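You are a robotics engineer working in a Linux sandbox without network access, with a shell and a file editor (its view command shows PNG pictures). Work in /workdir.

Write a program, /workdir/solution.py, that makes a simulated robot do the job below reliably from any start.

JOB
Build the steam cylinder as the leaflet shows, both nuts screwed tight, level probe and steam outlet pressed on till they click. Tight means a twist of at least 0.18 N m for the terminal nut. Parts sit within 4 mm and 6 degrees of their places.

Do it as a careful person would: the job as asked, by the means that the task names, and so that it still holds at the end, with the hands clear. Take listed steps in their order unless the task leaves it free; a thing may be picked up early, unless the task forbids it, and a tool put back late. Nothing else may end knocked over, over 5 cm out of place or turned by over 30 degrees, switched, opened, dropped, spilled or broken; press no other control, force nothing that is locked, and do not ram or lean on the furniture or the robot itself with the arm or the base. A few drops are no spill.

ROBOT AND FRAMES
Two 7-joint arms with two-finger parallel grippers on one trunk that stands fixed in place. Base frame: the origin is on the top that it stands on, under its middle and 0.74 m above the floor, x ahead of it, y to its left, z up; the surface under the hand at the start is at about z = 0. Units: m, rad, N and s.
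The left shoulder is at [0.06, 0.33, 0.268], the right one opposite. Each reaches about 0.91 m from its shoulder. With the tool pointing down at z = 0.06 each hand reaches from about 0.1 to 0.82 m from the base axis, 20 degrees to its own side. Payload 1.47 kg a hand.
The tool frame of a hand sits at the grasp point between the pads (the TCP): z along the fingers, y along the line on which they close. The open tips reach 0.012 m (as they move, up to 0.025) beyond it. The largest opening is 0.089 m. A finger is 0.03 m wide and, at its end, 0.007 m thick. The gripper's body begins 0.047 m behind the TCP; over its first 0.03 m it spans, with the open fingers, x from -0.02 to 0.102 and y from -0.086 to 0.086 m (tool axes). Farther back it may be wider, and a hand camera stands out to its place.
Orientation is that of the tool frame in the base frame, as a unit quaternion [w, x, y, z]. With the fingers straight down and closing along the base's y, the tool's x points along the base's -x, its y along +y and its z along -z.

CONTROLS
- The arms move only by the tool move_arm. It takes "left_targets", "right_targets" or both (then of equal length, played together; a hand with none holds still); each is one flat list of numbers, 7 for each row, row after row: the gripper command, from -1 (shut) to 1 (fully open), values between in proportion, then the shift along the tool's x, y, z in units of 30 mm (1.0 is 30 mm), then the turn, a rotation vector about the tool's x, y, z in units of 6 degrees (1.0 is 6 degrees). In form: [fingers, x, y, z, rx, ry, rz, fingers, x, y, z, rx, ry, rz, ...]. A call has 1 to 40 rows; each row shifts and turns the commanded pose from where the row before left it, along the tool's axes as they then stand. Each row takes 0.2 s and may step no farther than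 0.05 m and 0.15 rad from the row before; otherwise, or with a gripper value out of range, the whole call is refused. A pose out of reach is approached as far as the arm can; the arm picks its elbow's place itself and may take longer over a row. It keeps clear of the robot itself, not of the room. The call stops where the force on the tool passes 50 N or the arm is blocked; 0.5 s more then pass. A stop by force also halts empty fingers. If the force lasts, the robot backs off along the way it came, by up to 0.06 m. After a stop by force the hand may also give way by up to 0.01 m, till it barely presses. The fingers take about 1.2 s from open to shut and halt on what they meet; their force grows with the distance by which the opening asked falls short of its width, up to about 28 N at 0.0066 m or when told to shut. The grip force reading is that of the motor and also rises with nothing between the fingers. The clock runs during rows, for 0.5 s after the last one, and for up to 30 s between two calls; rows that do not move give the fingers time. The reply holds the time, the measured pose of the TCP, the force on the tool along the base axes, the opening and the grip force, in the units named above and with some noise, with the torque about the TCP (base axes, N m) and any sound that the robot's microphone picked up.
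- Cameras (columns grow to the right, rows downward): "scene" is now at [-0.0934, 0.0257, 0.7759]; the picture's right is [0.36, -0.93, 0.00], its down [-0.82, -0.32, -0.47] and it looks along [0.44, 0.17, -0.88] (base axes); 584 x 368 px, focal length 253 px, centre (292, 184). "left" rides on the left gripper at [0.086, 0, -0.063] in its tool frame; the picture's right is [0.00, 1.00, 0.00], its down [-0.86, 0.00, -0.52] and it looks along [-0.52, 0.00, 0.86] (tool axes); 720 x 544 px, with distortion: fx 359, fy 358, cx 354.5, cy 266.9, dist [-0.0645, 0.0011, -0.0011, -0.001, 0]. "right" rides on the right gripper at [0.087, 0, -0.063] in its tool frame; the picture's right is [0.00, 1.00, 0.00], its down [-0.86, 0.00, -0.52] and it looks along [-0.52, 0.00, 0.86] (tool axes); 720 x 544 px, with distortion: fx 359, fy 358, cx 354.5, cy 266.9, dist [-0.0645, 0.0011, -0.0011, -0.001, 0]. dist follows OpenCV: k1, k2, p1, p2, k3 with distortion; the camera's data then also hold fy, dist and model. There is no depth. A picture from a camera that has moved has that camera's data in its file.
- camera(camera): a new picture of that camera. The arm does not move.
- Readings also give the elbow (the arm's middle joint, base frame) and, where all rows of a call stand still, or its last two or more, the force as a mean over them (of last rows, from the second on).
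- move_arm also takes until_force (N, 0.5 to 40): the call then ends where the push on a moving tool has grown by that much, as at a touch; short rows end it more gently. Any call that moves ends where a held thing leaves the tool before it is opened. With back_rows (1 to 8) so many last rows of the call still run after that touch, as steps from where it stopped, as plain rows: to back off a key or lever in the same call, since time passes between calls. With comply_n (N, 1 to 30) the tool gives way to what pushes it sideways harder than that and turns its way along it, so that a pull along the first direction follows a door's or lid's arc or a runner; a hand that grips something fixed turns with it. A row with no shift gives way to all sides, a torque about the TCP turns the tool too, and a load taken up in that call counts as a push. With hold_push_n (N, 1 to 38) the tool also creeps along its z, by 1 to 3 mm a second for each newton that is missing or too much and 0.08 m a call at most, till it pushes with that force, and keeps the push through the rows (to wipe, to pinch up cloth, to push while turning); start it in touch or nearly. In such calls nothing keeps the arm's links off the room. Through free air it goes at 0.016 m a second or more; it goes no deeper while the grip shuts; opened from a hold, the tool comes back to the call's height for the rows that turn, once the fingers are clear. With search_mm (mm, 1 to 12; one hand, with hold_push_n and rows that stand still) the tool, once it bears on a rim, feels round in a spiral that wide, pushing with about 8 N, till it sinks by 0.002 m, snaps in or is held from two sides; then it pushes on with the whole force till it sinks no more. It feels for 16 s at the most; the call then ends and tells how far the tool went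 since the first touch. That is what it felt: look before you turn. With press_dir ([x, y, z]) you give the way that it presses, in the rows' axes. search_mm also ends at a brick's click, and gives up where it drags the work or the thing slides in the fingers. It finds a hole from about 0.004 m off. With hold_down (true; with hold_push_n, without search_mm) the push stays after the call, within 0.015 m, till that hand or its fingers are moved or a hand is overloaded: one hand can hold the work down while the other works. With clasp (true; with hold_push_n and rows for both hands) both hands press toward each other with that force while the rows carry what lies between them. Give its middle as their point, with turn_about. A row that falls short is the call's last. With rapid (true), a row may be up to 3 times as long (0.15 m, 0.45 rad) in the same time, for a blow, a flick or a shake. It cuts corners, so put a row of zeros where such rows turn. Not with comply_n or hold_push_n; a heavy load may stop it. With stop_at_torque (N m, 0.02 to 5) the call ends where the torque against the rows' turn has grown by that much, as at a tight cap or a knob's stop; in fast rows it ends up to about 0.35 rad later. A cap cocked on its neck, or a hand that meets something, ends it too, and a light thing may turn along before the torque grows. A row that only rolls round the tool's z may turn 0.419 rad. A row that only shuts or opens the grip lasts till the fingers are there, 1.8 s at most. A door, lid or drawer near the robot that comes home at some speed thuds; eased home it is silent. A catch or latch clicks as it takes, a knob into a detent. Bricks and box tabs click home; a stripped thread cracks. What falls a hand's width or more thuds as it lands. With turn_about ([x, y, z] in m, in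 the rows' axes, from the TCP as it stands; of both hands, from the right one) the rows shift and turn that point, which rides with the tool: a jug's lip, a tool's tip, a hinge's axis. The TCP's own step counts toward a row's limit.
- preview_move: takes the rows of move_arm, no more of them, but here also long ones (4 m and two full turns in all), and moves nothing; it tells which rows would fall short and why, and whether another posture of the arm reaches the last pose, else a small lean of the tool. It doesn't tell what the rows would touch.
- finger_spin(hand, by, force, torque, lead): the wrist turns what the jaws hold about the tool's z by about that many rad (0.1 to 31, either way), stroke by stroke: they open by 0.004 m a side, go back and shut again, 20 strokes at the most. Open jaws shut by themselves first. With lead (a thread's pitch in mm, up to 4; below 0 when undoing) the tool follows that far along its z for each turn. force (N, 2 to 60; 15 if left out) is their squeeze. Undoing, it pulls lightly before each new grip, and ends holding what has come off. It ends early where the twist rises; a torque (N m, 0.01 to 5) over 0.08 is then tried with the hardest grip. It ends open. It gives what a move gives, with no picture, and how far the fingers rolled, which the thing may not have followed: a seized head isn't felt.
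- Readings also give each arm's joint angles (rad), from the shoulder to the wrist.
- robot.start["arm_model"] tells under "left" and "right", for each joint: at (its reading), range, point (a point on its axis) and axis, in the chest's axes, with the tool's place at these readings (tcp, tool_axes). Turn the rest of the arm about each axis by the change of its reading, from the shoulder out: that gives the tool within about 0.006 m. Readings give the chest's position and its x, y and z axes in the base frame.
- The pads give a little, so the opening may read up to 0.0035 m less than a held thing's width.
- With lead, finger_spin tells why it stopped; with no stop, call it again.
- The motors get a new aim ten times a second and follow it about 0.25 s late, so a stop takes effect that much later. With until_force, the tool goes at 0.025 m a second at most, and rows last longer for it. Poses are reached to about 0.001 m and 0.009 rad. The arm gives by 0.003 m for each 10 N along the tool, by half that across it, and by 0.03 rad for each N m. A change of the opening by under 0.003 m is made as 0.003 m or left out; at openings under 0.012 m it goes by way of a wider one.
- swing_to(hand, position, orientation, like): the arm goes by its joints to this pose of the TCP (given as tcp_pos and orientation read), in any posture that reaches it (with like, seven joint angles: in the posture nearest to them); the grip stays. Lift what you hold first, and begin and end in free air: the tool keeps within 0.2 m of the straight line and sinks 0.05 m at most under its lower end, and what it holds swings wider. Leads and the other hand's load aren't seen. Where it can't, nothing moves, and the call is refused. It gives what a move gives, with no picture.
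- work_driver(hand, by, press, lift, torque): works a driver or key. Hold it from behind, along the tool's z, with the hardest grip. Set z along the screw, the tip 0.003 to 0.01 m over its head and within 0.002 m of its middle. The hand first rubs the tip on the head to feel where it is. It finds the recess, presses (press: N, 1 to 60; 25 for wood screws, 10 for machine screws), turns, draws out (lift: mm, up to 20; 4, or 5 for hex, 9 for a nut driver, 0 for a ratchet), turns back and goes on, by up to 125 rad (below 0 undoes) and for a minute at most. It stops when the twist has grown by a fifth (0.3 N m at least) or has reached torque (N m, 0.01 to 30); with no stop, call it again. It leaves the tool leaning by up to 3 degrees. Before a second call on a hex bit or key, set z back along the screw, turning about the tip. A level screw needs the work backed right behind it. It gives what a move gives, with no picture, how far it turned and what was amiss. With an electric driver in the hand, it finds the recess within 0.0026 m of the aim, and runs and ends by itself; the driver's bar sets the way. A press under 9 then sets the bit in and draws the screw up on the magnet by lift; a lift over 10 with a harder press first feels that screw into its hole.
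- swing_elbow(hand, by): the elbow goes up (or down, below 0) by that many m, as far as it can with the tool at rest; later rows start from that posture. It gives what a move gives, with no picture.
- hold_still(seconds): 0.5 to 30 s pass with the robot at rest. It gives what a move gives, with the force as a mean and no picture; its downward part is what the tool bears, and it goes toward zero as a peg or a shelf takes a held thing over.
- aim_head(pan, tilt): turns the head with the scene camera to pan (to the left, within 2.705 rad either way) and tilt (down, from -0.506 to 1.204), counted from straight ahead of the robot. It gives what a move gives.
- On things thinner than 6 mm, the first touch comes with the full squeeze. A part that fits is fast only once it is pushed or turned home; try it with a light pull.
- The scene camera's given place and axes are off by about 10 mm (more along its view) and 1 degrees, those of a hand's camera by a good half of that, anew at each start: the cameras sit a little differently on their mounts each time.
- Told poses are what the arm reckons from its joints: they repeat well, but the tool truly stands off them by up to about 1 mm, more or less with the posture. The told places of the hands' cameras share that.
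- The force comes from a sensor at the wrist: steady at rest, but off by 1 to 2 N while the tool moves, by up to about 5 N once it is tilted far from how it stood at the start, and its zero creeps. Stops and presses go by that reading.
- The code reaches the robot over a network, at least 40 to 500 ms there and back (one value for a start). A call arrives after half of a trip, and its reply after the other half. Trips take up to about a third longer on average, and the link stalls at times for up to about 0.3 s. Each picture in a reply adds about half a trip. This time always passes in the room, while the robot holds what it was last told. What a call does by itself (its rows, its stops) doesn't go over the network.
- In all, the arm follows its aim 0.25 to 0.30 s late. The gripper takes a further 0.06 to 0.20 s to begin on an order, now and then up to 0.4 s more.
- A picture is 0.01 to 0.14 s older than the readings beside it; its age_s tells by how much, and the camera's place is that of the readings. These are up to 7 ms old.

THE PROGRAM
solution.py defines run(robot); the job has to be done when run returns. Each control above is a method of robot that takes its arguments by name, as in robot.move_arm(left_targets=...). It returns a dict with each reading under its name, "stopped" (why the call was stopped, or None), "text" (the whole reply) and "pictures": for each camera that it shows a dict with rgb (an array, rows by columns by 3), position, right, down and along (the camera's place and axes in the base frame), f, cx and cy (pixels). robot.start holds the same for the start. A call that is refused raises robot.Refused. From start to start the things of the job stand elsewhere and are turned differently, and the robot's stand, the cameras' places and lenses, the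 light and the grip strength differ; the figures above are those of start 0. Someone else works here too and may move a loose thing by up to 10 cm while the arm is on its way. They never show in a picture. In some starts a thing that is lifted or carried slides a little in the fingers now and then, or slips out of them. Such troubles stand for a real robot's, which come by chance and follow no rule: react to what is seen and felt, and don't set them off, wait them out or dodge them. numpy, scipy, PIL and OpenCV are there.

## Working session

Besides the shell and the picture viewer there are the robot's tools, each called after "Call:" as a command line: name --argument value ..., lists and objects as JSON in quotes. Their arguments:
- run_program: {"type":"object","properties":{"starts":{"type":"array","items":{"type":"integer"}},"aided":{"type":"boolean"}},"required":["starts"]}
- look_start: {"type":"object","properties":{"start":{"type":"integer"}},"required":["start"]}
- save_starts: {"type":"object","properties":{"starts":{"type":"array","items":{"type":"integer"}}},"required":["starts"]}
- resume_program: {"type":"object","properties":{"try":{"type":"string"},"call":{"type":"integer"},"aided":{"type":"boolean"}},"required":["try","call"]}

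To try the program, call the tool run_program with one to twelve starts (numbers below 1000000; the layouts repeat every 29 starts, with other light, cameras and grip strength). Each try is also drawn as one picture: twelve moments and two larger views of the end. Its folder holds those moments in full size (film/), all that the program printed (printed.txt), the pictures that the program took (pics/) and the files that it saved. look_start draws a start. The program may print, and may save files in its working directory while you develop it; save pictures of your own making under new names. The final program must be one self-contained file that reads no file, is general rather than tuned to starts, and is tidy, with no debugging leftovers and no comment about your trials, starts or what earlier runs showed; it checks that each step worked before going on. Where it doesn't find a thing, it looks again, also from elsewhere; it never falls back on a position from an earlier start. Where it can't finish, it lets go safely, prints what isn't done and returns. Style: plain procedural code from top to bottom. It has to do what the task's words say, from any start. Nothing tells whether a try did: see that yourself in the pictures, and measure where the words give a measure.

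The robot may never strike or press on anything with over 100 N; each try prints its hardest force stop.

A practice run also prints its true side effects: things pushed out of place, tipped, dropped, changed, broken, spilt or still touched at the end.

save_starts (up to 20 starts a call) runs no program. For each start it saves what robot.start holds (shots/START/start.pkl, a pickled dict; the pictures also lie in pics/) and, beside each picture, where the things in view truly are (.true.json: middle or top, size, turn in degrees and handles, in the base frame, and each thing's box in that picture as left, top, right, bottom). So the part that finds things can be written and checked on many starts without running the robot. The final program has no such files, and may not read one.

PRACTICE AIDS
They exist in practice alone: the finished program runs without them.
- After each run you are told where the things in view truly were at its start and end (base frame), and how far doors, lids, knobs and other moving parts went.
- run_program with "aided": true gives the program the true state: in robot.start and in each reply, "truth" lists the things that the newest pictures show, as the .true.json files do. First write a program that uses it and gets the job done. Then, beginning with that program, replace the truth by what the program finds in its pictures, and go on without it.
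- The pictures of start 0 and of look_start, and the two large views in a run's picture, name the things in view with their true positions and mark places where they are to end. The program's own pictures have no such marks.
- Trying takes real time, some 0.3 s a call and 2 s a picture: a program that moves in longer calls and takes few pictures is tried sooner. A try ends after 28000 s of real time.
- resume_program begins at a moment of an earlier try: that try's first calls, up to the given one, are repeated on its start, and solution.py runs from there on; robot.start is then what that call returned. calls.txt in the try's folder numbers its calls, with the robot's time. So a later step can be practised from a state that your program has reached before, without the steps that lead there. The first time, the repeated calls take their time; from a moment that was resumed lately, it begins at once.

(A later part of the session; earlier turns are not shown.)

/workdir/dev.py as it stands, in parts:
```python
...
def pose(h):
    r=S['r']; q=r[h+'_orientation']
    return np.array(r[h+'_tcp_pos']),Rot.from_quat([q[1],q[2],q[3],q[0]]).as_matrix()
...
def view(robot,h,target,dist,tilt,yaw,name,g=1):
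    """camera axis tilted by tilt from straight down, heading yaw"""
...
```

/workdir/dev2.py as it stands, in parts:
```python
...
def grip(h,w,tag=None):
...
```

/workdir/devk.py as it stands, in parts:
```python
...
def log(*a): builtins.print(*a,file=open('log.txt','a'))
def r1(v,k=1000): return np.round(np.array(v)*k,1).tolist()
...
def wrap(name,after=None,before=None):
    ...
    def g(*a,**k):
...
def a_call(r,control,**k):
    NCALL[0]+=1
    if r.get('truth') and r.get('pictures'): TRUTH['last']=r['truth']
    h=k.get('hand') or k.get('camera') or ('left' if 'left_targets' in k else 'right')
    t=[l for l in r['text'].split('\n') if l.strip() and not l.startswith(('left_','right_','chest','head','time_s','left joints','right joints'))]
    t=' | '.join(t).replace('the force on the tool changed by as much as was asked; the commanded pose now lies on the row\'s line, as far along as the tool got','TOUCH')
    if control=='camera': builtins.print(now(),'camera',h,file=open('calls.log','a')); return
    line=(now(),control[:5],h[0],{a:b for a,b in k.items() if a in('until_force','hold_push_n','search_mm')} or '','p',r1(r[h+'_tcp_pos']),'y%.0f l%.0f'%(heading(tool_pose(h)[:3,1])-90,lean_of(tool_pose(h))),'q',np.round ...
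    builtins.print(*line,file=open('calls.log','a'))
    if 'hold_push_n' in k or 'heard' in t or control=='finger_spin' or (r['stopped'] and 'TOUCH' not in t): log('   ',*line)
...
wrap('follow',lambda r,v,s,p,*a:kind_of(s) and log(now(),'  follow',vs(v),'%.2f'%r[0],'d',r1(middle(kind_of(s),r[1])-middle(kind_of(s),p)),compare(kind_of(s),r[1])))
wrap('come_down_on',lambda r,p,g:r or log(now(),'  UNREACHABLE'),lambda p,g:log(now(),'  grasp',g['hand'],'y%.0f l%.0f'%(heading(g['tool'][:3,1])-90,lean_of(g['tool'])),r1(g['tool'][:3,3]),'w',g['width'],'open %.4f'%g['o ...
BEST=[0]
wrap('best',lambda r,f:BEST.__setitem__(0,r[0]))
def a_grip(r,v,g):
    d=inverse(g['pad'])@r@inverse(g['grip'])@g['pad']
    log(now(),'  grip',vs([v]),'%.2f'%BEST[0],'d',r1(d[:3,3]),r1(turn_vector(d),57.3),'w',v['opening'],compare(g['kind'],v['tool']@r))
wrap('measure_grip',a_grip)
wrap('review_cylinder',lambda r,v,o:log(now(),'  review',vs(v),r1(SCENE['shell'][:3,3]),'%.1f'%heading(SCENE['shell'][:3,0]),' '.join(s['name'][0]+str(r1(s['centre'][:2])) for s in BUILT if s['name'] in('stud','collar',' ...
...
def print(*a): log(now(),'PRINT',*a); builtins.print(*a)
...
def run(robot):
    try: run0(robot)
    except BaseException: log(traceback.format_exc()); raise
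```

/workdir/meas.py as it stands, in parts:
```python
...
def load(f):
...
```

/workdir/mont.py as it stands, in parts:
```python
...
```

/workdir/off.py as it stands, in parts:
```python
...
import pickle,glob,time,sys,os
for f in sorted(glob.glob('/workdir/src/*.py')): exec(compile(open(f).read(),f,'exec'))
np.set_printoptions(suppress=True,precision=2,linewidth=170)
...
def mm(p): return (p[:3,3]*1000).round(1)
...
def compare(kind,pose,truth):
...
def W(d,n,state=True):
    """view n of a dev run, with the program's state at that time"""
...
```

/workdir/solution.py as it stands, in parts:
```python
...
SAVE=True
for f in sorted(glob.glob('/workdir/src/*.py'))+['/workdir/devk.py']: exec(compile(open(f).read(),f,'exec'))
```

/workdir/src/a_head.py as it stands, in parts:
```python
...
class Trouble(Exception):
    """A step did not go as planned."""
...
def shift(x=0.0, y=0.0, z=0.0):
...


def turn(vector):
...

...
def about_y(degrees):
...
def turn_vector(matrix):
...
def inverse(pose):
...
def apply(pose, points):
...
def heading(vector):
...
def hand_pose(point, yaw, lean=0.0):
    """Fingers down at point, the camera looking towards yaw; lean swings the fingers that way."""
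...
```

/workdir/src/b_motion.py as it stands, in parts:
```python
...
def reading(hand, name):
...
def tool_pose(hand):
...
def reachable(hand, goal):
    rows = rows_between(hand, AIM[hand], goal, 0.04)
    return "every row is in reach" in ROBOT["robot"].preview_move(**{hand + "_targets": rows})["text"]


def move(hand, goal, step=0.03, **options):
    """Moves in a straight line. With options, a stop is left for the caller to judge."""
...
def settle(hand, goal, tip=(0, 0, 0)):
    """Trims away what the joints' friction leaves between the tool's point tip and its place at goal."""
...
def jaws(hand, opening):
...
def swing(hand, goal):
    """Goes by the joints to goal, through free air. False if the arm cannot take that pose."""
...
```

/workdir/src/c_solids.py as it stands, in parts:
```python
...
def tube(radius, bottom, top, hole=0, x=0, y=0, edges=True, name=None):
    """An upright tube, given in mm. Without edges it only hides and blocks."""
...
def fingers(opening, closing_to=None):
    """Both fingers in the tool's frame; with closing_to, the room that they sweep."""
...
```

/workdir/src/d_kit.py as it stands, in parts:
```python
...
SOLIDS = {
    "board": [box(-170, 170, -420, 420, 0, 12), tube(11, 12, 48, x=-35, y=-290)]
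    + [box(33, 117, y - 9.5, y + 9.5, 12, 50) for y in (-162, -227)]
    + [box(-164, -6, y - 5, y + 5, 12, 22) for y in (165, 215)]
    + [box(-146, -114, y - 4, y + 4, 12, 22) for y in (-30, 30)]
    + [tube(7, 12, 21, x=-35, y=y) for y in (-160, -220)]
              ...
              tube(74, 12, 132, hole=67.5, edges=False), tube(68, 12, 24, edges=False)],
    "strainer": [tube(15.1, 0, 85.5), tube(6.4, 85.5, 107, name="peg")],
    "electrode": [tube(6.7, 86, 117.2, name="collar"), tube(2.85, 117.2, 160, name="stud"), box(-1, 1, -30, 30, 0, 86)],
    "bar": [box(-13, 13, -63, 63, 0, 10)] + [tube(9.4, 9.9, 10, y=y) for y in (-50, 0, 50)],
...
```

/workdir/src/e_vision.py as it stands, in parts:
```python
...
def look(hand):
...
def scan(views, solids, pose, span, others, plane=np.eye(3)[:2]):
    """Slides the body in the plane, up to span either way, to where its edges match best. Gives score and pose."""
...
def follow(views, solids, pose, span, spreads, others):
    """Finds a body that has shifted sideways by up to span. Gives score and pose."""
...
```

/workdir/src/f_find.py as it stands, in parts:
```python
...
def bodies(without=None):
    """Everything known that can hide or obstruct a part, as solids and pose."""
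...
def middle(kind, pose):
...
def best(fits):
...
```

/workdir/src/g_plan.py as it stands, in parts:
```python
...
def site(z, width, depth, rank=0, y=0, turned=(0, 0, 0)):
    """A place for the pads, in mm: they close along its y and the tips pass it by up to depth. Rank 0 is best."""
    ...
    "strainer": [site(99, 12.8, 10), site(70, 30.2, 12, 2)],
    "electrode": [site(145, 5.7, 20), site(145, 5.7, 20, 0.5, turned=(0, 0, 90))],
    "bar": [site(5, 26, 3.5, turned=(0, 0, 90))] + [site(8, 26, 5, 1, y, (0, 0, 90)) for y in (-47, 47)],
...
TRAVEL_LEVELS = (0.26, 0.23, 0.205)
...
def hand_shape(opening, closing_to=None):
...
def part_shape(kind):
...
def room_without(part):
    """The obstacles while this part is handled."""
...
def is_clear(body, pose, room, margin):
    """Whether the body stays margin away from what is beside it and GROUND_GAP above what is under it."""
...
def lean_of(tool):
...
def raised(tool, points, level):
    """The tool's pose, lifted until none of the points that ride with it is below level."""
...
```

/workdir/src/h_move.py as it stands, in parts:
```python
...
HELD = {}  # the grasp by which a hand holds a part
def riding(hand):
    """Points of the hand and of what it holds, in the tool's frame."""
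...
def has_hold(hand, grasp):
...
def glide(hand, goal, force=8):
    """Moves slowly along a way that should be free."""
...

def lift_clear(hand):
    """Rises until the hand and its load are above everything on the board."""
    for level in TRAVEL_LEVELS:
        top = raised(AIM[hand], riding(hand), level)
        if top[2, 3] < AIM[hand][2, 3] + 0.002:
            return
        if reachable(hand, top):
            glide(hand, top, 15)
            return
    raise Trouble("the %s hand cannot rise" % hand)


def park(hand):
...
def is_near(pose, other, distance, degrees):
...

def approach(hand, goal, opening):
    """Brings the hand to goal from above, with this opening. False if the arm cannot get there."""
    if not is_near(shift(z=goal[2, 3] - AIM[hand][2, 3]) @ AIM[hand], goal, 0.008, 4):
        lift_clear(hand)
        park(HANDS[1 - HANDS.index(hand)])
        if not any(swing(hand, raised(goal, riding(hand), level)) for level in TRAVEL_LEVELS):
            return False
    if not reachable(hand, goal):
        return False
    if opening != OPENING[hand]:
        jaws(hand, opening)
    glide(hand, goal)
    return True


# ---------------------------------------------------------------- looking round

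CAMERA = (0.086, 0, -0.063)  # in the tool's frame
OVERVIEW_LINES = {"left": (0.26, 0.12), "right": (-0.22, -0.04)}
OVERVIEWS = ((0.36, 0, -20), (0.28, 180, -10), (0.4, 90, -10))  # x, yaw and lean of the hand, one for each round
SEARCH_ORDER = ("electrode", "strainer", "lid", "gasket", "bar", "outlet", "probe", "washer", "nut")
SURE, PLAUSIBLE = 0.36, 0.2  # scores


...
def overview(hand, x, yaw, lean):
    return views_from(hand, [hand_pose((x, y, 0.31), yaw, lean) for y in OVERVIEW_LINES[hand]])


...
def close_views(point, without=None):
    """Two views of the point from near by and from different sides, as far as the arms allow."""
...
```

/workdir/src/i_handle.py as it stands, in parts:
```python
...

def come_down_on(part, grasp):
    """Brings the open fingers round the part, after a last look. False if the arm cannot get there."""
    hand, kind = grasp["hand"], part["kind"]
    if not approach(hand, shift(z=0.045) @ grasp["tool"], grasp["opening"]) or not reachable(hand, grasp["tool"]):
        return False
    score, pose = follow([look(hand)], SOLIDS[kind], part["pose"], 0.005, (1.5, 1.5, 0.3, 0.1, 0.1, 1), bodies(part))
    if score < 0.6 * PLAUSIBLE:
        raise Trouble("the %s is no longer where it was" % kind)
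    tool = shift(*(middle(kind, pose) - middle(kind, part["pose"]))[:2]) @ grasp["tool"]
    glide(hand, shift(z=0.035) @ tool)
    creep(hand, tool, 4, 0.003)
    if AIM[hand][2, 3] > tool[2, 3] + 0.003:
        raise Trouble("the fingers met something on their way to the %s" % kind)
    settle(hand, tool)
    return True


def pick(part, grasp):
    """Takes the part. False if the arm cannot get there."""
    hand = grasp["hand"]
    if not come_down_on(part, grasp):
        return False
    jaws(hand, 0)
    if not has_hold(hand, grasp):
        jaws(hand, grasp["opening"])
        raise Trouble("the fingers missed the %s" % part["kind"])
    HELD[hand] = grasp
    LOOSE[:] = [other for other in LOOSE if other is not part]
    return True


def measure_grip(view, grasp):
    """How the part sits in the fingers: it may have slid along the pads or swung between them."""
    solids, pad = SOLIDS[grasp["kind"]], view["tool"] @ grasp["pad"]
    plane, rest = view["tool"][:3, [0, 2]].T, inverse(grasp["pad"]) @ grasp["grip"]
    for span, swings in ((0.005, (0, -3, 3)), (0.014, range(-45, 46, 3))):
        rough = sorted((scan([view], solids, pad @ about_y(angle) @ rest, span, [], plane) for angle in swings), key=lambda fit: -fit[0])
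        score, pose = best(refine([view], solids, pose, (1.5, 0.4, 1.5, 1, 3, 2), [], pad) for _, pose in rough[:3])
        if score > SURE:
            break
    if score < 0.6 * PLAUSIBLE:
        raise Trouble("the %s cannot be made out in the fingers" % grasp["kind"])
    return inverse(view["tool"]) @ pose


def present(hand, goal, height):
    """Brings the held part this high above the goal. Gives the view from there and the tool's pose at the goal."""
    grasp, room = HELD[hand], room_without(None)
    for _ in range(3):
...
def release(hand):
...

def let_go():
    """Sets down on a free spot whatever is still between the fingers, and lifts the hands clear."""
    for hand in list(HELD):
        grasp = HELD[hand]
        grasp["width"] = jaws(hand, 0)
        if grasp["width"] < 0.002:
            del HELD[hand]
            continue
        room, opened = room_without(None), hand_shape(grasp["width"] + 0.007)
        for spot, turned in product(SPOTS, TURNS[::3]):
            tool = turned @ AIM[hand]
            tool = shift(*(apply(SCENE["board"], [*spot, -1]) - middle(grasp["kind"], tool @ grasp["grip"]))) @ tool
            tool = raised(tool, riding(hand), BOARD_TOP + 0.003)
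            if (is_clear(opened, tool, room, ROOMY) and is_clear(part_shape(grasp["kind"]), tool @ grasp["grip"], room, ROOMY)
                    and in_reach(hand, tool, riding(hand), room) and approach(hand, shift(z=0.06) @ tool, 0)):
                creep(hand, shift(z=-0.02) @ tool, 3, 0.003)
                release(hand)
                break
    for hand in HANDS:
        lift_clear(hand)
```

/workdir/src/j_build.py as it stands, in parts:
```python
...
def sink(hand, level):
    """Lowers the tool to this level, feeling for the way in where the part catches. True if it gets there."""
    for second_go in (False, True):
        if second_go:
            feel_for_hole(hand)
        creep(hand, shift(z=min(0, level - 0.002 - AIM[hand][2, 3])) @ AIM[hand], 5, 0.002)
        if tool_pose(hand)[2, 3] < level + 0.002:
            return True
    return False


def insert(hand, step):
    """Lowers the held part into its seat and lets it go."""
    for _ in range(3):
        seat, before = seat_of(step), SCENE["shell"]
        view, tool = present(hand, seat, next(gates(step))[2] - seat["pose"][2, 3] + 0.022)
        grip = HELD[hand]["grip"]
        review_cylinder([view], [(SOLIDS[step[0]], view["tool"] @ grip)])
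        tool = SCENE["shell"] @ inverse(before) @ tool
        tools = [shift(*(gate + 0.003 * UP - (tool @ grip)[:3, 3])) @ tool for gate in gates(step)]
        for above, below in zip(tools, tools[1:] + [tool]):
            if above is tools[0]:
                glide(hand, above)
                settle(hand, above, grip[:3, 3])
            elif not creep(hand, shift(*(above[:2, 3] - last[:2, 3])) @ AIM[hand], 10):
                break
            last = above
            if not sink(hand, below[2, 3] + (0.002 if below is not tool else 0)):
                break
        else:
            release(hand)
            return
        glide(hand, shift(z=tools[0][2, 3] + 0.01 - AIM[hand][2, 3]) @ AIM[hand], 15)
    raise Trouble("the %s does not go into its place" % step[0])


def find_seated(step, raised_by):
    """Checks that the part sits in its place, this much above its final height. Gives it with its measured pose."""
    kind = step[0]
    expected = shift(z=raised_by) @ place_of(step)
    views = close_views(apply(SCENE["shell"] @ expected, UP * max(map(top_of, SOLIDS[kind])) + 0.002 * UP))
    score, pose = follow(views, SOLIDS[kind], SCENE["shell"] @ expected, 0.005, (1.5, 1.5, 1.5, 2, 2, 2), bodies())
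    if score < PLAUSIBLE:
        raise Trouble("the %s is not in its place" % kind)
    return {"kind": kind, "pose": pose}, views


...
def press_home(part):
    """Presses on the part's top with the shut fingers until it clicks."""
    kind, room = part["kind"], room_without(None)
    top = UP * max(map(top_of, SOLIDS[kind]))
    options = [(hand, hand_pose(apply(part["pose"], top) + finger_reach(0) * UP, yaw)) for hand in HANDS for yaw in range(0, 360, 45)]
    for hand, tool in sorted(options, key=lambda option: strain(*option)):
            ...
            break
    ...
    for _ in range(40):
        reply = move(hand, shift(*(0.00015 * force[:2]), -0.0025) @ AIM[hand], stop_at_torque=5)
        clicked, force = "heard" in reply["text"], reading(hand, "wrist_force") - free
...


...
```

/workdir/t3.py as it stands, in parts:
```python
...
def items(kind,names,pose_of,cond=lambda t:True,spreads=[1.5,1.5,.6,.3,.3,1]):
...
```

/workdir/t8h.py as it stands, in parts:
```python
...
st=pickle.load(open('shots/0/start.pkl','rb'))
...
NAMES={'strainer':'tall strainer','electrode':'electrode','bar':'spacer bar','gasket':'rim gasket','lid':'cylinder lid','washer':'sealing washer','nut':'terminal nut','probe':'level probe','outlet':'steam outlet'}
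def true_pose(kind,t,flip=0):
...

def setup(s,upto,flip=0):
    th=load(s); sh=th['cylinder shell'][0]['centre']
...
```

```bash
cd /workdir; python3 - <<'EOF'
def sub(p,*pairs):
    s=open(p).read()
    for a,b in pairs:
        assert s.count(a)==1,(p,a,s.count(a))
        s=s.replace(a,b)
    open(p,'w').write(s)
open('ed.py','w').write('''def sub(p,*pairs):
    p='/workdir/src/'+p if not p.startswith('/') else p
    s=open(p).read()
    for a,b in pairs:
        assert s.count(a)==1,(p,a,s.count(a))
        s=s.replace(a,b)
    open(p,'w').write(s)
def redef(p,name,new):
    """replaces a top level function"""
    import re
    p='/workdir/src/'+p; s=open(p).read()
    i=s.index('def %s('%name); m=re.search(r'\\n\\n\\n(?=\\S)',s[i:]); j=i+m.start() if m else len(s)
    s=s[:i]+new.strip('\\n')+s[j:] if new.strip() else s[:i].rstrip('\\n')+s[j:]
    open(p,'w').write(s.rstrip('\\n')+'\\n')
''')
exec(open('ed.py').read())
sub('d_kit.py',('[tube(15.1, 0, 85.5), tube(6.4, 85.5, 107, name="peg")]','[tube(15.1, 2.5, 85.5), tube(6.4, 85.5, 107, name="peg"), tube(13, 0, 2.5, edges=False)]'),
 ('[tube(6.7, 86, 117.2, name="collar"), tube(2.85, 117.2, 160, name="stud"), box(-1, 1, -30, 30, 0, 86)]','[tube(6.65, 78.5, 117.2, name="collar"), tube(2.85, 117.2, 159.4, name="stud"), box(-1.1, 1.1, -30, 30, 0, 86.4)]'))
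sub('g_plan.py',('[site(145, 5.7, 20), site(145, 5.7, 20, 0.5, turned=(0, 0, 90))]','[site(145, 5.7, 20, turned=(0, 0, 90)), site(145, 5.7, 20, 2)]'))
redef('h_move.py','lift_clear','''
def headroom(hand, tool):
    """How far above this pose the hand and its load are well clear of everything."""
    room, opened = room_without(None), hand_shape(reading(hand, "gripper_width").__round__(2))
    for height in np.arange(0, 0.3, 0.015):
        pose = shift(z=height - 0.025) @ tool
        if is_clear(opened, pose, room, 0.012) and (
                hand not in HELD or is_clear(part_shape(HELD[hand]["kind"]), pose @ HELD[hand]["grip"], room, 0.012)):
            break
    return height


def lift_clear(hand):
    """Rises until the hand and its load are above everything on the board, slowly while things are near."""
    for level in TRAVEL_LEVELS:
        top = raised(AIM[hand], riding(hand), level)
        climb = top[2, 3] - AIM[hand][2, 3]
        if climb < 0.002:
            return
        if reachable(hand, top):
            if slow := min(climb, headroom(hand, AIM[hand])):
                glide(hand, shift(z=slow) @ AIM[hand], 15)
            if slow < climb:
                move(hand, top)
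            check_hold(hand)
            return
    raise Trouble("the %s hand cannot rise" % hand)
''')
sub('h_move.py',('hand_shape(reading(hand, "gripper_width").__round__(2))','hand_shape(round(reading(hand, "gripper_width"), 2))'))
redef('h_move.py','creep','''
def check_hold(hand):
    if hand in HELD and not has_hold(hand, HELD[hand]):
        raise Trouble("the %s has slipped" % HELD[hand]["kind"])


def creep(hand, goal, force=8, step=0.005):
    """Moves slowly and stops at a touch. True if the way was free."""
    stopped = move(hand, goal, step, until_force=force)["stopped"]
    check_hold(hand)
    return not stopped
''')
redef('h_move.py','approach','''
def approach(hand, goal, opening):
    """Brings the hand to goal from above, with this opening. False if the arm cannot get there."""
    if not is_near(shift(z=goal[2, 3] - AIM[hand][2, 3]) @ AIM[hand], goal, 0.008, 4):
        lift_clear(hand)
        park(HANDS[1 - HANDS.index(hand)])
        if not any(swing(hand, raised(goal, riding(hand), level)) for level in TRAVEL_LEVELS):
            return False
        check_hold(hand)
    if opening != OPENING[hand]:
        jaws(hand, opening)
    if is_near(AIM[hand], goal, 0.0005, 0.1):
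        return True
    if not reachable(hand, goal):
        return False
    slow = headroom(hand, goal)
    if AIM[hand][2, 3] > goal[2, 3] + slow + 0.01:
        move(hand, shift(z=slow) @ goal, 0.025)
    if not is_near(AIM[hand], goal, 0.0005, 0.1):
        glide(hand, goal)
    check_hold(hand)
    return True
''')
sub('h_move.py',('''            return views
    raise Trouble("the cylinder shell was not found")''','''            return views
    raise Trouble("the cylinder shell was not found")'''))
redef('i_handle.py','come_down_on','''
def come_down_on(part, grasp):
    """Brings the open fingers round the part, after a last look. False if the arm cannot get there."""
    hand, kind = grasp["hand"], part["kind"]
    if not approach(hand, shift(z=0.045) @ grasp["tool"], grasp["opening"]) or not reachable(hand, grasp["tool"]):
        return False
    score, pose = follow([look(hand)], SOLIDS[kind], part["pose"], 0.005, (1.5, 1.5, 0.01, 0.01, 0.01, 0.01), bodies(part))
    if score < 0.6 * PLAUSIBLE:
        raise Trouble("the %s is no longer where it was" % kind)
    grasp["tool"] = pose @ inverse(part["pose"]) @ grasp["tool"]
    creep(hand, shift(z=-0.0007) @ grasp["tool"], 4, 0.004)
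    if AIM[hand][2, 3] > grasp["tool"][2, 3] + 0.003:
        raise Trouble("the fingers met something on their way to the %s" % kind)
    return True
''')
sub('i_handle.py',('''    HELD[hand] = grasp
    LOOSE''','''    across, _, along = apply(inverse(tool_pose(hand)), grasp["tool"][:3, 3])
    HELD[hand] = dict(grasp, grip=shift(across, 0, along) @ grasp["grip"])
    LOOSE'''))
redef('i_handle.py','measure_grip','''
def measure_grip(view, grasp):
    """How the part sits in the fingers. It may have slid down, or, less likely, swung between the pads."""
    solids, others = SOLIDS[grasp["kind"]], bodies()
    pad, rest = view["tool"] @ grasp["pad"], inverse(grasp["pad"]) @ grasp["grip"]
    level_pad = pad @ about_y(lean_of(pad))
    _, pose = scan([view], solids, pad @ rest, 0.006, others, level_pad[:3, 1:3].T * [[0.25], [1]])
    score, pose = refine([view], solids, pose, (0.002, 0.4, 1.5, 0.3, 0.002, 1), others, level_pad)
    if score < SURE:
        rough = sorted((scan([view], solids, pad @ about_y(angle) @ rest, 0.014, others, pad[:3, [0, 2]].T)
                        for angle in range(-45, 46, 3)), key=lambda fit: -fit[0])
        swung = best(refine([view], solids, fit[1], (1.5, 0.4, 1.5, 1, 3, 2), others, pad) for fit in rough[:3])
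        score, pose = swung if swung[0] > score + 0.12 else (score, pose)
    if score < 0.6 * PLAUSIBLE:
        raise Trouble("the %s cannot be made out in the fingers" % grasp["kind"])
    return inverse(view["tool"]) @ pose
''')
redef('i_handle.py','let_go','''
def let_go():
    """Puts back whatever is still between the fingers, and lifts the hands clear."""
    for hand, grasp in list(HELD.items()):
        grasp["width"] = jaws(hand, 0)
        if grasp["width"] > 0.002 and approach(hand, shift(z=0.06) @ grasp["tool"], 0):
            creep(hand, shift(z=-0.002) @ grasp["tool"], 4, 0.003)
        release(hand)
    for hand in HANDS:
        lift_clear(hand)
''')
sub('j_build.py',('''    views = close_views(apply(SCENE["shell"] @ expected, UP * max(map(top_of, SOLIDS[kind])) + 0.002 * UP))
''','''    views = close_views(apply(SCENE["shell"], [*expected[:2, 3], 0.19]))
'''),
('''                glide(hand, above)
                settle(hand, above, grip[:3, 3])''','''                glide(hand, above)
                settle(hand, above, grip[:3, 3])'''),
("@ AIM[hand], 5, 0.002)","@ AIM[hand], 7, 0.003)"))
sub('/workdir/devk.py',("""BEST=[0]
wrap('best',lambda r,f:BEST.__setitem__(0,r[0]))""","""BEST=[]
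wrap('refine',lambda r,*a:BEST.append(round(r[0],2)))"""),
("""'%.2f'%BEST[0],'d'""","""r1(BEST,100),'d'"""),
("""compare(g['kind'],v['tool']@r))
wrap('measure_grip',a_grip)""","""compare(g['kind'],v['tool']@r),'PRIOR',compare(g['kind'],v['tool']@g['grip']).split('ERR')[-1].split('true')[0])
wrap('measure_grip',a_grip,lambda *a:BEST.clear())"""))
EOF
cat > t12.py <<'EOF'
exec(open('off.py').read())
r0=refine
def refine(*a):
    r=r0(*a); print('  %.2f'%r[0],end=''); return r
for d,n in (('019.0',22),('019.2',20),('019.0',29),('019.2',29),('019.2',37),('019.0',35),('019.0',41),('019.0',45)):
    v=W(d,n); g=HELD[v['hand']]; gr=measure_grip(v,g)
    dd=inverse(g['pad'])@gr@inverse(g['grip'])@g['pad']
    print(mm(dd),np.degrees(turn_vector(dd)),compare(g['kind'],v['tool']@g['grip'],v['truth'])[0],compare(g['kind'],v['tool']@gr,v['truth'])[0])
print(lean_of(hand_pose((0,0,0),30,20)@about_y(20)))
EOF
python3 t12.py
```

```text
  0.46[ 0.   1.3 -1.3] [ 0.71 -0.   -0.04] strainer e[0.9, 1.3, -1.2] tilt 0/0 dyaw 0.0 strainer e[1.6, 1.0, 0.1] tilt 1/0 dyaw 0.0
  0.34  0.35  0.41  0.20[ 0.  -1.4  1.1] [-0.35  0.    0.02] strainer e[-1.7, -1.7, 2.4] tilt 0/0 dyaw 0.0 strainer e[-2.7, -1.1, 1.3] tilt 0/0 dyaw 0.0
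  0.42[ 0.  -0.9 -0.9] [-0.34  0.   -0.01] electrode e[0.1, 1.3, 0.4] tilt 0/0 dyaw 1.1 electrode e[0.6, 1.3, 1.3] tilt 0/0 dyaw 1.1
  0.37[0.1 1.8 2.7] [ 0.02  0.   -0.3 ] electrode e[-0.7, 1.3, 0.9] tilt 0/0 dyaw 0.0 electrode e[-2.4, 1.3, -1.8] tilt 0/0 dyaw 0.3
  0.46[ 0.1  1.4 -2.6] [0.24 0.   0.58] electrode e[0.3, -1.4, 0.1] tilt 0/0 dyaw -0.5 electrode e[-0.8, -1.3, 2.7] tilt 0/0 dyaw -1.1
  0.29  0.45  0.36  0.36[-0.8  0.3 -2.6] [-0.7   2.15 -0.34] electrode e[-0.1, -0.9, -0.9] tilt 0/0 dyaw 0.8 electrode e[1.0, 0.8, 1.7] tilt 2/0 dyaw 1.2
  0.50[1.  0.5 2.2] [ 0.02 -0.   -0.  ] bar e[-0.4, 0.0, 2.3] tilt 0/0 dyaw -0.0 bar e[0.0, 0.0, -0.1] tilt 0/0 dyaw -0.0
  0.40[0.  1.3 2.1] [-0.12  0.   -0.11] bar e[-0.3, 0.2, 2.9] tilt 0/0 dyaw -0.2 bar e[1.0, 0.2, 0.8] tilt 0/0 dyaw -0.0
9.809952442275492e-15
```

```bash
cd /workdir; python3 - <<'EOF'
exec(open('ed.py').read())
sub('i_handle.py',("    if score < SURE:\n","    if score < 0.27:\n"))
EOF
```

```text
(no output)
```

Call:
run_program --starts '[0,2,6,9]' --aided true

```text
start 0: the program crashed; ended at 10 s after 7 calls; force stops 0; side effects: none; picture: runs/020_start0/film.png
truly, at the start (base frame, m): tall strainer middle [0.457, -0.158, 0.066], turned 125.0 degrees; electrode middle [0.43, 0.018, 0.092], turned -90.0 degrees; electrode middle [0.43, -0.047, 0.092], turned -90.0 degrees; spacer bar middle [0.225, 0.18, 0.027], turned -90.0 degrees; rim gasket middle [0.27, 0.37, 0.025], turned -90.0 degrees; cylinder lid middle [0.44, 0.37, 0.024], turned -90.0 degrees; sealing washer middle [0.32, 0.02, 0.024], turned -90.0 degrees; sealing washer middle [0.32, -0.04, 0.024], turned -90.0 degrees; terminal nut middle [0.197, 0.081, 0.019], turned -178.0 degrees; terminal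 nut middle [0.278, -0.028, 0.019], turned -131.0 degrees; level probe middle [0.197, -0.082, 0.02], turned 41.0 degrees; steam outlet middle [0.209, -0.143, 0.027], turned 124.0 degrees; cylinder shell middle [0.355, 0.18, 0.081], turned -90.0 degrees; cylinder kit board middle [0.355, 0.18, 0.024], turned -90.0 degrees; blue work t-shirt middle [0.358, -0.358, 0.048], its own corners (two of the hem, then the upper outer ends) [[0.349, -0.265, 0.009], [0.377, -0.369, 0.006], [0.228, -0.278, 0.016], [0.417, -0.289, 0.005]], the middle of its top edge [0.325, -0.467, 0.009], 12% lying open; cylinder leaflet middle [0.642, 0.385, 0.133], turned -90.0 degrees
truly, at the end (base frame, m): tall strainer middle [0.457, -0.158, 0.066], turned 125.0 degrees; electrode middle [0.43, 0.018, 0.092], turned -90.0 degrees; electrode middle [0.43, -0.047, 0.092], turned -90.0 degrees; spacer bar middle [0.225, 0.18, 0.027], turned -90.0 degrees; rim gasket middle [0.27, 0.37, 0.025], turned -90.0 degrees; cylinder lid middle [0.44, 0.37, 0.024], turned -90.0 degrees; sealing washer middle [0.32, 0.02, 0.024], turned -90.0 degrees; sealing washer middle [0.32, -0.04, 0.024], turned -90.0 degrees; terminal nut middle [0.197, 0.081, 0.019], turned -178.0 degrees; terminal nut middle [0.278, -0.028, 0.019], turned -131.0 degrees; level probe middle [0.197, -0.082, 0.02], turned 41.0 degrees; steam outlet middle [0.209, -0.143, 0.027], turned 124.0 degrees; cylinder shell middle [0.355, 0.18, 0.081], turned -90.0 degrees; cylinder kit board middle [0.355, 0.18, 0.024], turned -90.0 degrees; blue work t-shirt middle [0.358, -0.358, 0.048], its own corners (two of the hem, then the upper outer ends) [[0.349, -0.265, 0.009], [0.377, -0.369, 0.006], [0.228, -0.278, 0.016], [0.417, -0.289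, 0.005]], the middle of its top edge [0.325, -0.467, 0.009], 12% lying open; white laundry tote middle [0.335, -0.366, 0.038], turned -180.0 degrees
Traceback (most recent call last):
  File "/workdir/devk.py", line 61, in run
    try: run0(robot)
         ~~~~^^^^^^^
  File "/workdir/src/j_build.py", line 164, in run
    take_stock(kinds, get_bearings())
                      ~~~~~~~~~~~~^^
  File "/workdir/src/h_move.py", line 132, in get_bearings
    round_views = views_round_shell(hand)
  File "/workdir/src/h_move.py", line 119, in views_round_shell
    return views_from(hand, [hand_pose((*place, 0.28), outward + roll, 0) for roll in (45, 135, 225, 315)])
  File "/workdir/src/h_move.py", line 109, in views_from
    return [look(hand) for tool in tools if approach(hand, tool, FULL_OPENING)]
                                            ~~~~~~~~^^^^^^^^^^^^^^^^^^^^^^^^^^
  File "/workdir/src/h_move.py", line 90, in approach
    slow = headroom(hand, goal)
  File "/workdir/src/h_move.py", line 38, in headroom
    room, opened = room_without(None), hand_shape(round(reading(hand, "gripper_width"), 2))
                   ~~~~~~~~~~~~^^^^^^
  File "/workdir/src/g_plan.py", line 60, in room_without
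    return [shape(*body) for body in bodies(part) + [(SURROUNDINGS, SCENE["board"]), (TRUNK, np.eye(4))]]
            ~~~~~^^^^^^^
  File "/workdir/src/g_plan.py", line 44, in shape
    return {"solids": solids, "points": apply(pose, surface(solids, 0.005)), "back": inverse(pose),
                                        ~~~~~^^^^^^^^^^^^^^^^^^^^^^^^^^^^^^
  File "/workdir/src/a_head.py", line 59, in apply
    return np.asarray(points) @ pose[:3, :3].T + pose[:3, 3]
                                ~~~~^^^^^^^^
TypeError: 'NoneType' object is not subscriptable

start 2: the program crashed; ended at 10 s after 8 calls; force stops 0; side effects: none; picture: runs/020_start2/film.png
truly, at the start (base frame, m): tall strainer middle [0.397, -0.123, 0.066], turned -64.0 degrees; electrode middle [0.43, 0.018, 0.092], turned -90.0 degrees; electrode middle [0.43, -0.047, 0.092], turned -90.0 degrees; spacer bar middle [0.225, 0.18, 0.027], turned -90.0 degrees; rim gasket middle [0.27, 0.37, 0.025], turned -90.0 degrees; cylinder lid middle [0.44, 0.37, 0.024], turned -90.0 degrees; sealing washer middle [0.32, 0.02, 0.024], turned -90.0 degrees; sealing washer middle [0.32, -0.04, 0.024], turned -90.0 degrees; terminal nut middle [0.217, -0.179, 0.019], turned -109.0 degrees; terminal nut middle [0.187, 0.075, 0.019], turned -145.0 degrees; level probe middle [0.201, -0.062, 0.02], turned -38.0 degrees; steam outlet middle [0.224, -0.014, 0.027], turned -84.0 degrees; cylinder shell middle [0.355, 0.18, 0.081], turned -90.0 degrees; cylinder kit board middle [0.355, 0.18, 0.024], turned -90.0 degrees; cylinder leaflet middle [0.642, 0.383, 0.133], turned -89.0 degrees; blue work t-shirt middle [0.358, -0.358, 0.048], its own corners (two of the hem, then the upper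 outer ends) [[0.349, -0.265, 0.009], [0.377, -0.369, 0.006], [0.228, -0.278, 0.016], [0.417, -0.289, 0.005]], the middle of its top edge [0.325, -0.467, 0.009], 12% lying open
truly, at the end (base frame, m): tall strainer middle [0.397, -0.123, 0.066], turned -64.0 degrees; electrode middle [0.43, 0.018, 0.092], turned -90.0 degrees; electrode middle [0.43, -0.047, 0.092], turned -90.0 degrees; spacer bar middle [0.225, 0.18, 0.027], turned -90.0 degrees; rim gasket middle [0.27, 0.37, 0.025], turned -90.0 degrees; cylinder lid middle [0.44, 0.37, 0.024], turned -90.0 degrees; sealing washer middle [0.32, 0.02, 0.024], turned -90.0 degrees; sealing washer middle [0.32, -0.04, 0.024], turned -90.0 degrees; terminal nut middle [0.217, -0.179, 0.019], turned -109.0 degrees; terminal nut middle [0.187, 0.075, 0.019], turned -145.0 degrees; level probe middle [0.201, -0.062, 0.02], turned -38.0 degrees; steam outlet middle [0.224, -0.014, 0.027], turned -84.0 degrees; cylinder shell middle [0.355, 0.18, 0.081], turned -90.0 degrees; cylinder kit board middle [0.355, 0.18, 0.024], turned -90.0 degrees; blue work t-shirt middle [0.358, -0.358, 0.048], its own corners (two of the hem, then the upper outer ends) [[0.349, -0.265, 0.009], [0.377, -0.369, 0.006], [0.228, -0.278, 0.016], [0.417, -0.289, 0.005]], the middle of its top edge [0.325, -0.467, 0.009], 12% lying open; white laundry tote middle [0.335, -0.366, 0.038], turned -180.0 degrees
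Traceback (most recent call last):
  File "/workdir/devk.py", line 61, in run
    try: run0(robot)
         ~~~~^^^^^^^
  File "/workdir/src/j_build.py", line 164, in run
    take_stock(kinds, get_bearings())
                      ~~~~~~~~~~~~^^
  File "/workdir/src/h_move.py", line 132, in get_bearings
    round_views = views_round_shell(hand)
  File "/workdir/src/h_move.py", line 119, in views_round_shell
    return views_from(hand, [hand_pose((*place, 0.28), outward + roll, 0) for roll in (45, 135, 225, 315)])
  File "/workdir/src/h_move.py", line 109, in views_from
    return [look(hand) for tool in tools if approach(hand, tool, FULL_OPENING)]
                                            ~~~~~~~~^^^^^^^^^^^^^^^^^^^^^^^^^^
  File "/workdir/src/h_move.py", line 90, in approach
    slow = headroom(hand, goal)
  File "/workdir/src/h_move.py", line 38, in headroom
    room, opened = room_without(None), hand_shape(round(reading(hand, "gripper_width"), 2))
                   ~~~~~~~~~~~~^^^^^^
  File "/workdir/src/g_plan.py", line 60, in room_without
    return [shape(*body) for body in bodies(part) + [(SURROUNDINGS, SCENE["board"]), (TRUNK, np.eye(4))]]
            ~~~~~^^^^^^^
  File "/workdir/src/g_plan.py", line 44, in shape
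    return {"solids": solids, "points": apply(pose, surface(solids, 0.005)), "back": inverse(pose),
                                        ~~~~~^^^^^^^^^^^^^^^^^^^^^^^^^^^^^^
  File "/workdir/src/a_head.py", line 59, in apply
    return np.asarray(points) @ pose[:3, :3].T + pose[:3, 3]
                                ~~~~^^^^^^^^
TypeError: 'NoneType' object is not subscriptable

start 6: the program crashed; ended at 11 s after 8 calls; force stops 0; side effects: none; picture: runs/020_start6/film.png
truly, at the start (base frame, m): tall strainer middle [0.497, -0.056, 0.066], turned 8.0 degrees; electrode middle [0.43, 0.018, 0.092], turned -90.0 degrees; electrode middle [0.43, -0.047, 0.092], turned -90.0 degrees; spacer bar middle [0.225, 0.18, 0.027], turned -90.0 degrees; rim gasket middle [0.27, 0.37, 0.025], turned -90.0 degrees; cylinder lid middle [0.44, 0.37, 0.024], turned -90.0 degrees; sealing washer middle [0.32, 0.02, 0.024], turned -90.0 degrees; sealing washer middle [0.32, -0.04, 0.024], turned -90.0 degrees; terminal nut middle [0.34, -0.17, 0.019], turned 167.0 degrees; terminal nut middle [0.26, -0.117, 0.019], turned 177.0 degrees; level probe middle [0.216, -0.168, 0.02], turned -8.0 degrees; steam outlet middle [0.273, -0.2, 0.027], turned 177.0 degrees; cylinder shell middle [0.355, 0.18, 0.081], turned -90.0 degrees; cylinder kit board middle [0.355, 0.18, 0.024], turned -90.0 degrees; cylinder leaflet middle [0.638, 0.382, 0.133], turned -90.0 degrees; blue work t-shirt middle [0.358, -0.358, 0.048], its own corners (two of the hem, then the upper outer ends) [[0.349, -0.265, 0.009], [0.377, -0.368, 0.006], [0.228, -0.277, 0.016], [0.417, -0.289, 0.005]], the middle of its top edge [0.326, -0.467, 0.009], 12% lying open
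truly, at the end (base frame, m): tall strainer middle [0.497, -0.056, 0.066], turned 8.0 degrees; electrode middle [0.43, 0.018, 0.092], turned -90.0 degrees; electrode middle [0.43, -0.047, 0.092], turned -90.0 degrees; spacer bar middle [0.225, 0.18, 0.027], turned -90.0 degrees; rim gasket middle [0.27, 0.37, 0.025], turned -90.0 degrees; cylinder lid middle [0.44, 0.37, 0.024], turned -90.0 degrees; sealing washer middle [0.32, 0.02, 0.024], turned -90.0 degrees; sealing washer middle [0.32, -0.04, 0.024], turned -90.0 degrees; terminal nut middle [0.34, -0.17, 0.019], turned 167.0 degrees; terminal nut middle [0.26, -0.117, 0.019], turned 177.0 degrees; level probe middle [0.216, -0.168, 0.02], turned -8.0 degrees; steam outlet middle [0.273, -0.2, 0.027], turned 177.0 degrees; cylinder shell middle [0.355, 0.18, 0.081], turned -90.0 degrees; cylinder kit board middle [0.355, 0.18, 0.024], turned -90.0 degrees; blue work t-shirt middle [0.358, -0.358, 0.048], its own corners (two of the hem, then the upper outer ends) [[0.349, -0.265, 0.009], [0.377, -0.368, 0.006], [0.228, -0.277, 0.016], [0.417, -0.289, 0.005]], the middle of its top edge [0.326, -0.467, 0.009], 12% lying open; white laundry tote middle [0.335, -0.366, 0.038], turned -180.0 degrees
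Traceback (most recent call last):
  File "/workdir/devk.py", line 61, in run
    try: run0(robot)
         ~~~~^^^^^^^
  File "/workdir/src/j_build.py", line 164, in run
    take_stock(kinds, get_bearings())
                      ~~~~~~~~~~~~^^
  File "/workdir/src/h_move.py", line 132, in get_bearings
    round_views = views_round_shell(hand)
  File "/workdir/src/h_move.py", line 119, in views_round_shell
    return views_from(hand, [hand_pose((*place, 0.28), outward + roll, 0) for roll in (45, 135, 225, 315)])
  File "/workdir/src/h_move.py", line 109, in views_from
    return [look(hand) for tool in tools if approach(hand, tool, FULL_OPENING)]
                                            ~~~~~~~~^^^^^^^^^^^^^^^^^^^^^^^^^^
  File "/workdir/src/h_move.py", line 90, in approach
    slow = headroom(hand, goal)
  File "/workdir/src/h_move.py", line 38, in headroom
    room, opened = room_without(None), hand_shape(round(reading(hand, "gripper_width"), 2))
                   ~~~~~~~~~~~~^^^^^^
  File "/workdir/src/g_plan.py", line 60, in room_without
    return [shape(*body) for body in bodies(part) + [(SURROUNDINGS, SCENE["board"]), (TRUNK, np.eye(4))]]
            ~~~~~^^^^^^^
  File "/workdir/src/g_plan.py", line 44, in shape
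    return {"solids": solids, "points": apply(pose, surface(solids, 0.005)), "back": inverse(pose),
                                        ~~~~~^^^^^^^^^^^^^^^^^^^^^^^^^^^^^^
  File "/workdir/src/a_head.py", line 59, in apply
    return np.asarray(points) @ pose[:3, :3].T + pose[:3, 3]
                                ~~~~^^^^^^^^
TypeError: 'NoneType' object is not subscriptable

start 9: the program crashed; ended at 13 s after 8 calls; force stops 0; side effects: none; picture: runs/020_start9/film.png
truly, at the start (base frame, m): tall strainer middle [0.431, -0.197, 0.066], turned -156.0 degrees; electrode middle [0.43, 0.018, 0.092], turned -90.0 degrees; electrode middle [0.43, -0.047, 0.092], turned -90.0 degrees; spacer bar middle [0.225, 0.18, 0.027], turned -90.0 degrees; rim gasket middle [0.27, 0.37, 0.025], turned -90.0 degrees; cylinder lid middle [0.44, 0.37, 0.024], turned -90.0 degrees; sealing washer middle [0.32, 0.02, 0.024], turned -90.0 degrees; sealing washer middle [0.32, -0.04, 0.024], turned -90.0 degrees; terminal nut middle [0.221, -0.114, 0.019], turned 11.0 degrees; terminal nut middle [0.258, -0.062, 0.019], turned 165.0 degrees; level probe middle [0.217, -0.157, 0.02], turned 55.0 degrees; steam outlet middle [0.328, -0.083, 0.027], turned -103.0 degrees; cylinder shell middle [0.355, 0.18, 0.081], turned -90.0 degrees; cylinder kit board middle [0.355, 0.18, 0.024], turned -90.0 degrees; blue work t-shirt middle [0.358, -0.358, 0.048], its own corners (two of the hem, then the upper outer ends) [[0.349, -0.265, 0.009], [0.377, -0.368, 0.006], [0.228, -0.277, 0.016], [0.417, -0.289, 0.005]], the middle of its top edge [0.326, -0.467, 0.009], 12% lying open; white laundry tote middle [0.335, -0.366, 0.038], turned -180.0 degrees
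truly, at the end (base frame, m): tall strainer middle [0.431, -0.197, 0.066], turned -156.0 degrees; electrode middle [0.43, 0.018, 0.092], turned -90.0 degrees; electrode middle [0.43, -0.047, 0.092], turned -90.0 degrees; spacer bar middle [0.225, 0.18, 0.027], turned -90.0 degrees; rim gasket middle [0.27, 0.37, 0.025], turned -90.0 degrees; cylinder lid middle [0.44, 0.37, 0.024], turned -90.0 degrees; sealing washer middle [0.32, 0.02, 0.024], turned -90.0 degrees; sealing washer middle [0.32, -0.04, 0.024], turned -90.0 degrees; terminal nut middle [0.221, -0.114, 0.019], turned 11.0 degrees; terminal nut middle [0.258, -0.062, 0.019], turned 165.0 degrees; level probe middle [0.217, -0.157, 0.02], turned 55.0 degrees; steam outlet middle [0.328, -0.083, 0.027], turned -103.0 degrees; cylinder shell middle [0.355, 0.18, 0.081], turned -90.0 degrees; cylinder kit board middle [0.355, 0.18, 0.024], turned -90.0 degrees; blue work t-shirt middle [0.358, -0.358, 0.048], its own corners (two of the hem, then the upper outer ends) [[0.349, -0.265, 0.009], [0.377, -0.368, 0.006], [0.228, -0.277, 0.016], [0.417, -0.289, 0.005]], the middle of its top edge [0.326, -0.467, 0.009], 12% lying open; white laundry tote middle [0.335, -0.366, 0.038], turned -180.0 degrees
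Traceback (most recent call last):
  File "/workdir/devk.py", line 61, in run
    try: run0(robot)
         ~~~~^^^^^^^
  File "/workdir/src/j_build.py", line 164, in run
    take_stock(kinds, get_bearings())
                      ~~~~~~~~~~~~^^
  File "/workdir/src/h_move.py", line 132, in get_bearings
    round_views = views_round_shell(hand)
  File "/workdir/src/h_move.py", line 119, in views_round_shell
    return views_from(hand, [hand_pose((*place, 0.28), outward + roll, 0) for roll in (45, 135, 225, 315)])
  File "/workdir/src/h_move.py", line 109, in views_from
    return [look(hand) for tool in tools if approach(hand, tool, FULL_OPENING)]
                                            ~~~~~~~~^^^^^^^^^^^^^^^^^^^^^^^^^^
  File "/workdir/src/h_move.py", line 90, in approach
    slow = headroom(hand, goal)
  File "/workdir/src/h_move.py", line 38, in headroom
    room, opened = room_without(None), hand_shape(round(reading(hand, "gripper_width"), 2))
                   ~~~~~~~~~~~~^^^^^^
  File "/workdir/src/g_plan.py", line 60, in room_without
    return [shape(*body) for body in bodies(part) + [(SURROUNDINGS, SCENE["board"]), (TRUNK, np.eye(4))]]
            ~~~~~^^^^^^^
  File "/workdir/src/g_plan.py", line 44, in shape
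    return {"solids": solids, "points": apply(pose, surface(solids, 0.005)), "back": inverse(pose),
                                        ~~~~~^^^^^^^^^^^^^^^^^^^^^^^^^^^^^^
  File "/workdir/src/a_head.py", line 59, in apply
    return np.asarray(points) @ pose[:3, :3].T + pose[:3, 3]
                                ~~~~^^^^^^^^
TypeError: 'NoneType' object is not subscriptable
```

```bash
cd /workdir; python3 - <<'EOF'
exec(open('ed.py').read())
sub('h_move.py',('''    room, opened = room_without(None), hand_shape(round(''','''    if apply(tool, riding(hand))[:, 2].min() > TRAVEL_LEVELS[1]:
        return 0
    room, opened = room_without(None), hand_shape(round('''))
sub('/workdir/devk.py',("except BaseException: log(traceback.format_exc()); raise","except Exception: log(traceback.format_exc()); builtins.print('CRASH')"))
EOF
cat > mock.py <<'EOF'
# kinematic mock: control flow and planning only; vision is replaced by the truth
import sys,os,glob,pickle,time
for f in sorted(glob.glob('/workdir/src/*.py')): exec(compile(open(f).read(),f,'exec'))
sys.path.insert(0,'/workdir'); from tab import load
LAY=int(sys.argv[1]); st=pickle.load(open('/workdir/shots/0/start.pkl','rb')); th=load(LAY)
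HH={'strainer':108,'electrode':160,'bar':10,'gasket':5,'lid':24,'washer':5,'nut':14,'probe':56,'outlet':46}
src=open('/workdir/t8h.py').read(); exec(src[src.index('NAMES='):src.index('def setup')])
WORLD=[{'kind':k,'pose':true_pose(k,t)} for k,n in NAMES.items() for t in th.get(n,[])]
SH=shift(*th['cylinder shell'][0]['centre'][:2])
class Robot:
    Refused=type('Refused',(Exception,),{})
    start=st
    def __init__(s): s.p={}; s.w={h:FULL_OPENING for h in HANDS}; s.t=0; s.held={}; s.n=0
    def reply(s,**k):
        r=dict(stopped=None,text='',time_s=s.t,pictures={}); s.n+=1
        for h in HANDS:
            p=s.p.setdefault(h,tool_pose(h)); x,y,z,w=Rotation.from_matrix(p[:3,:3]).as_quat()
            r.update({h+'_tcp_pos':p[:3,3].copy(),h+'_orientation':[w,x,y,z],h+'_gripper_width':s.w[h],h+'_wrist_force':[0,0,0]})
            if h in s.held: s.held[h][0]['pose']=p@s.held[h][1]
        r.update(k); return r
    def preview_move(s,**k): return {'text':'every row is in reach'}
    def swing_to(s,hand,position,orientation,like):
        w,x,y,z=orientation; p=shift(*position); p[:3,:3]=Rotation.from_quat([x,y,z,w]).as_matrix(); s.p[hand]=p; s.t+=2.5; return s.reply()
    def hold_still(s,seconds): s.t+=seconds; return s.reply()
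    def camera(s,camera): return s.reply(pictures={camera:st['pictures'][camera]})
    def finger_spin(s,hand,**k): s.t+=150; return s.reply(stopped='torque')
    def move_arm(s,**k):
        h='left' if 'left_targets' in k else 'right'; rows=np.reshape(k[h+'_targets'],(-1,7)); p=s.p.setdefault(h,tool_pose(h))
        for r in rows:
            assert np.linalg.norm(r[1:4])*.03<=.05 and np.linalg.norm(r[4:])*np.radians(6)<=.15,r
            p=p@shift(*(r[1:4]*.03))@turn(r[4:]*np.radians(6)); s.t+=max(.2,np.linalg.norm(r[1:4])*.03/.025*('until_force' in k))
        s.p[h]=p; s.t+=.8; w=(rows[-1,0]+1)/2*FULL_OPENING
        if w>0: s.held.pop(h,None); s.w[h]=w
        elif h not in s.held:
            s.w[h]=0
            if LAST and is_near(LAST[0]['tool'],p,.004,3):
                g=LAST.pop(); part=near(g['kind'],middle(g['kind'],g['tool']@g['grip'])); s.held[h]=(part,inverse(p)@part['pose']); s.w[h]=g['width']
        return s.reply(text='heard: snap' if 'stop_at_torque' in k else '')
LAST=[]
def near(kind,point): return min((p for p in WORLD if p['kind']==kind),key=lambda p:np.linalg.norm(middle(kind,p['pose'])-point))
def make_view(hand,picture,tool,opening): return dict(hand=hand,tool=tool,opening=opening)
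def find_shell(v): return .6,SH
def calibrate(h,a,b): SCENE.update(shell=SH,board=SH); return .6
def leads(v,kind,n): return [(.5,p['pose']) for p in WORLD if p['kind']==kind and np.linalg.norm((p['pose']-SH)[:2,3])>.08]
def identify(v,kind,point,*a): assert v; return .5,near(kind,point)['pose']
def follow(v,s,pose,*a): assert v; return .5,pose
def refine(v,s,pose,*a): return .5,pose
def measure_grip(v,g): return g['grip']
cd0=come_down_on
def come_down_on(part,g):
    print('   %4.0f %3.0fs %s %s y%.0f l%.0f w%.0f'%(ROBOT['robot'].t,time.process_time(),part['kind'],g['hand'],heading(g['tool'][:3,1])-90,lean_of(g['tool']),g['width']*1000)); LAST[:]=[g]; return cd0(part,g)
r=Robot(); run(r); print('layout',LAY,'robot time %.0f'%r.t,'calls',r.n,'cpu %.0f'%time.process_time())
EOF
python3 mock.py 0 2>&1 | tail -30
```

```text
     61   1s strainer right y-150 l0 w13
    107   1s electrode left y-180 l0 w6
    160   2s electrode right y-180 l0 w6
    217   4s bar right y-90 l-30 w26
    265   4s bar right y-90 l0 w26
    316   5s gasket left y-225 l0 w8
Trying again: the gasket cannot be brought to its place in this grip
    370   5s gasket left y-210 l0 w8
Trying again: the gasket cannot be brought to its place in this grip
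    424   6s gasket left y-210 l0 w8
Trying again: the gasket cannot be brought to its place in this grip
    477   6s gasket left y-210 l0 w8
Stopped: the gasket cannot be brought to its place in this grip
Not done: gasket, lid, washer, washer, nut, nut, probe, outlet
layout 0 robot time 506 calls 310 cpu 6
```

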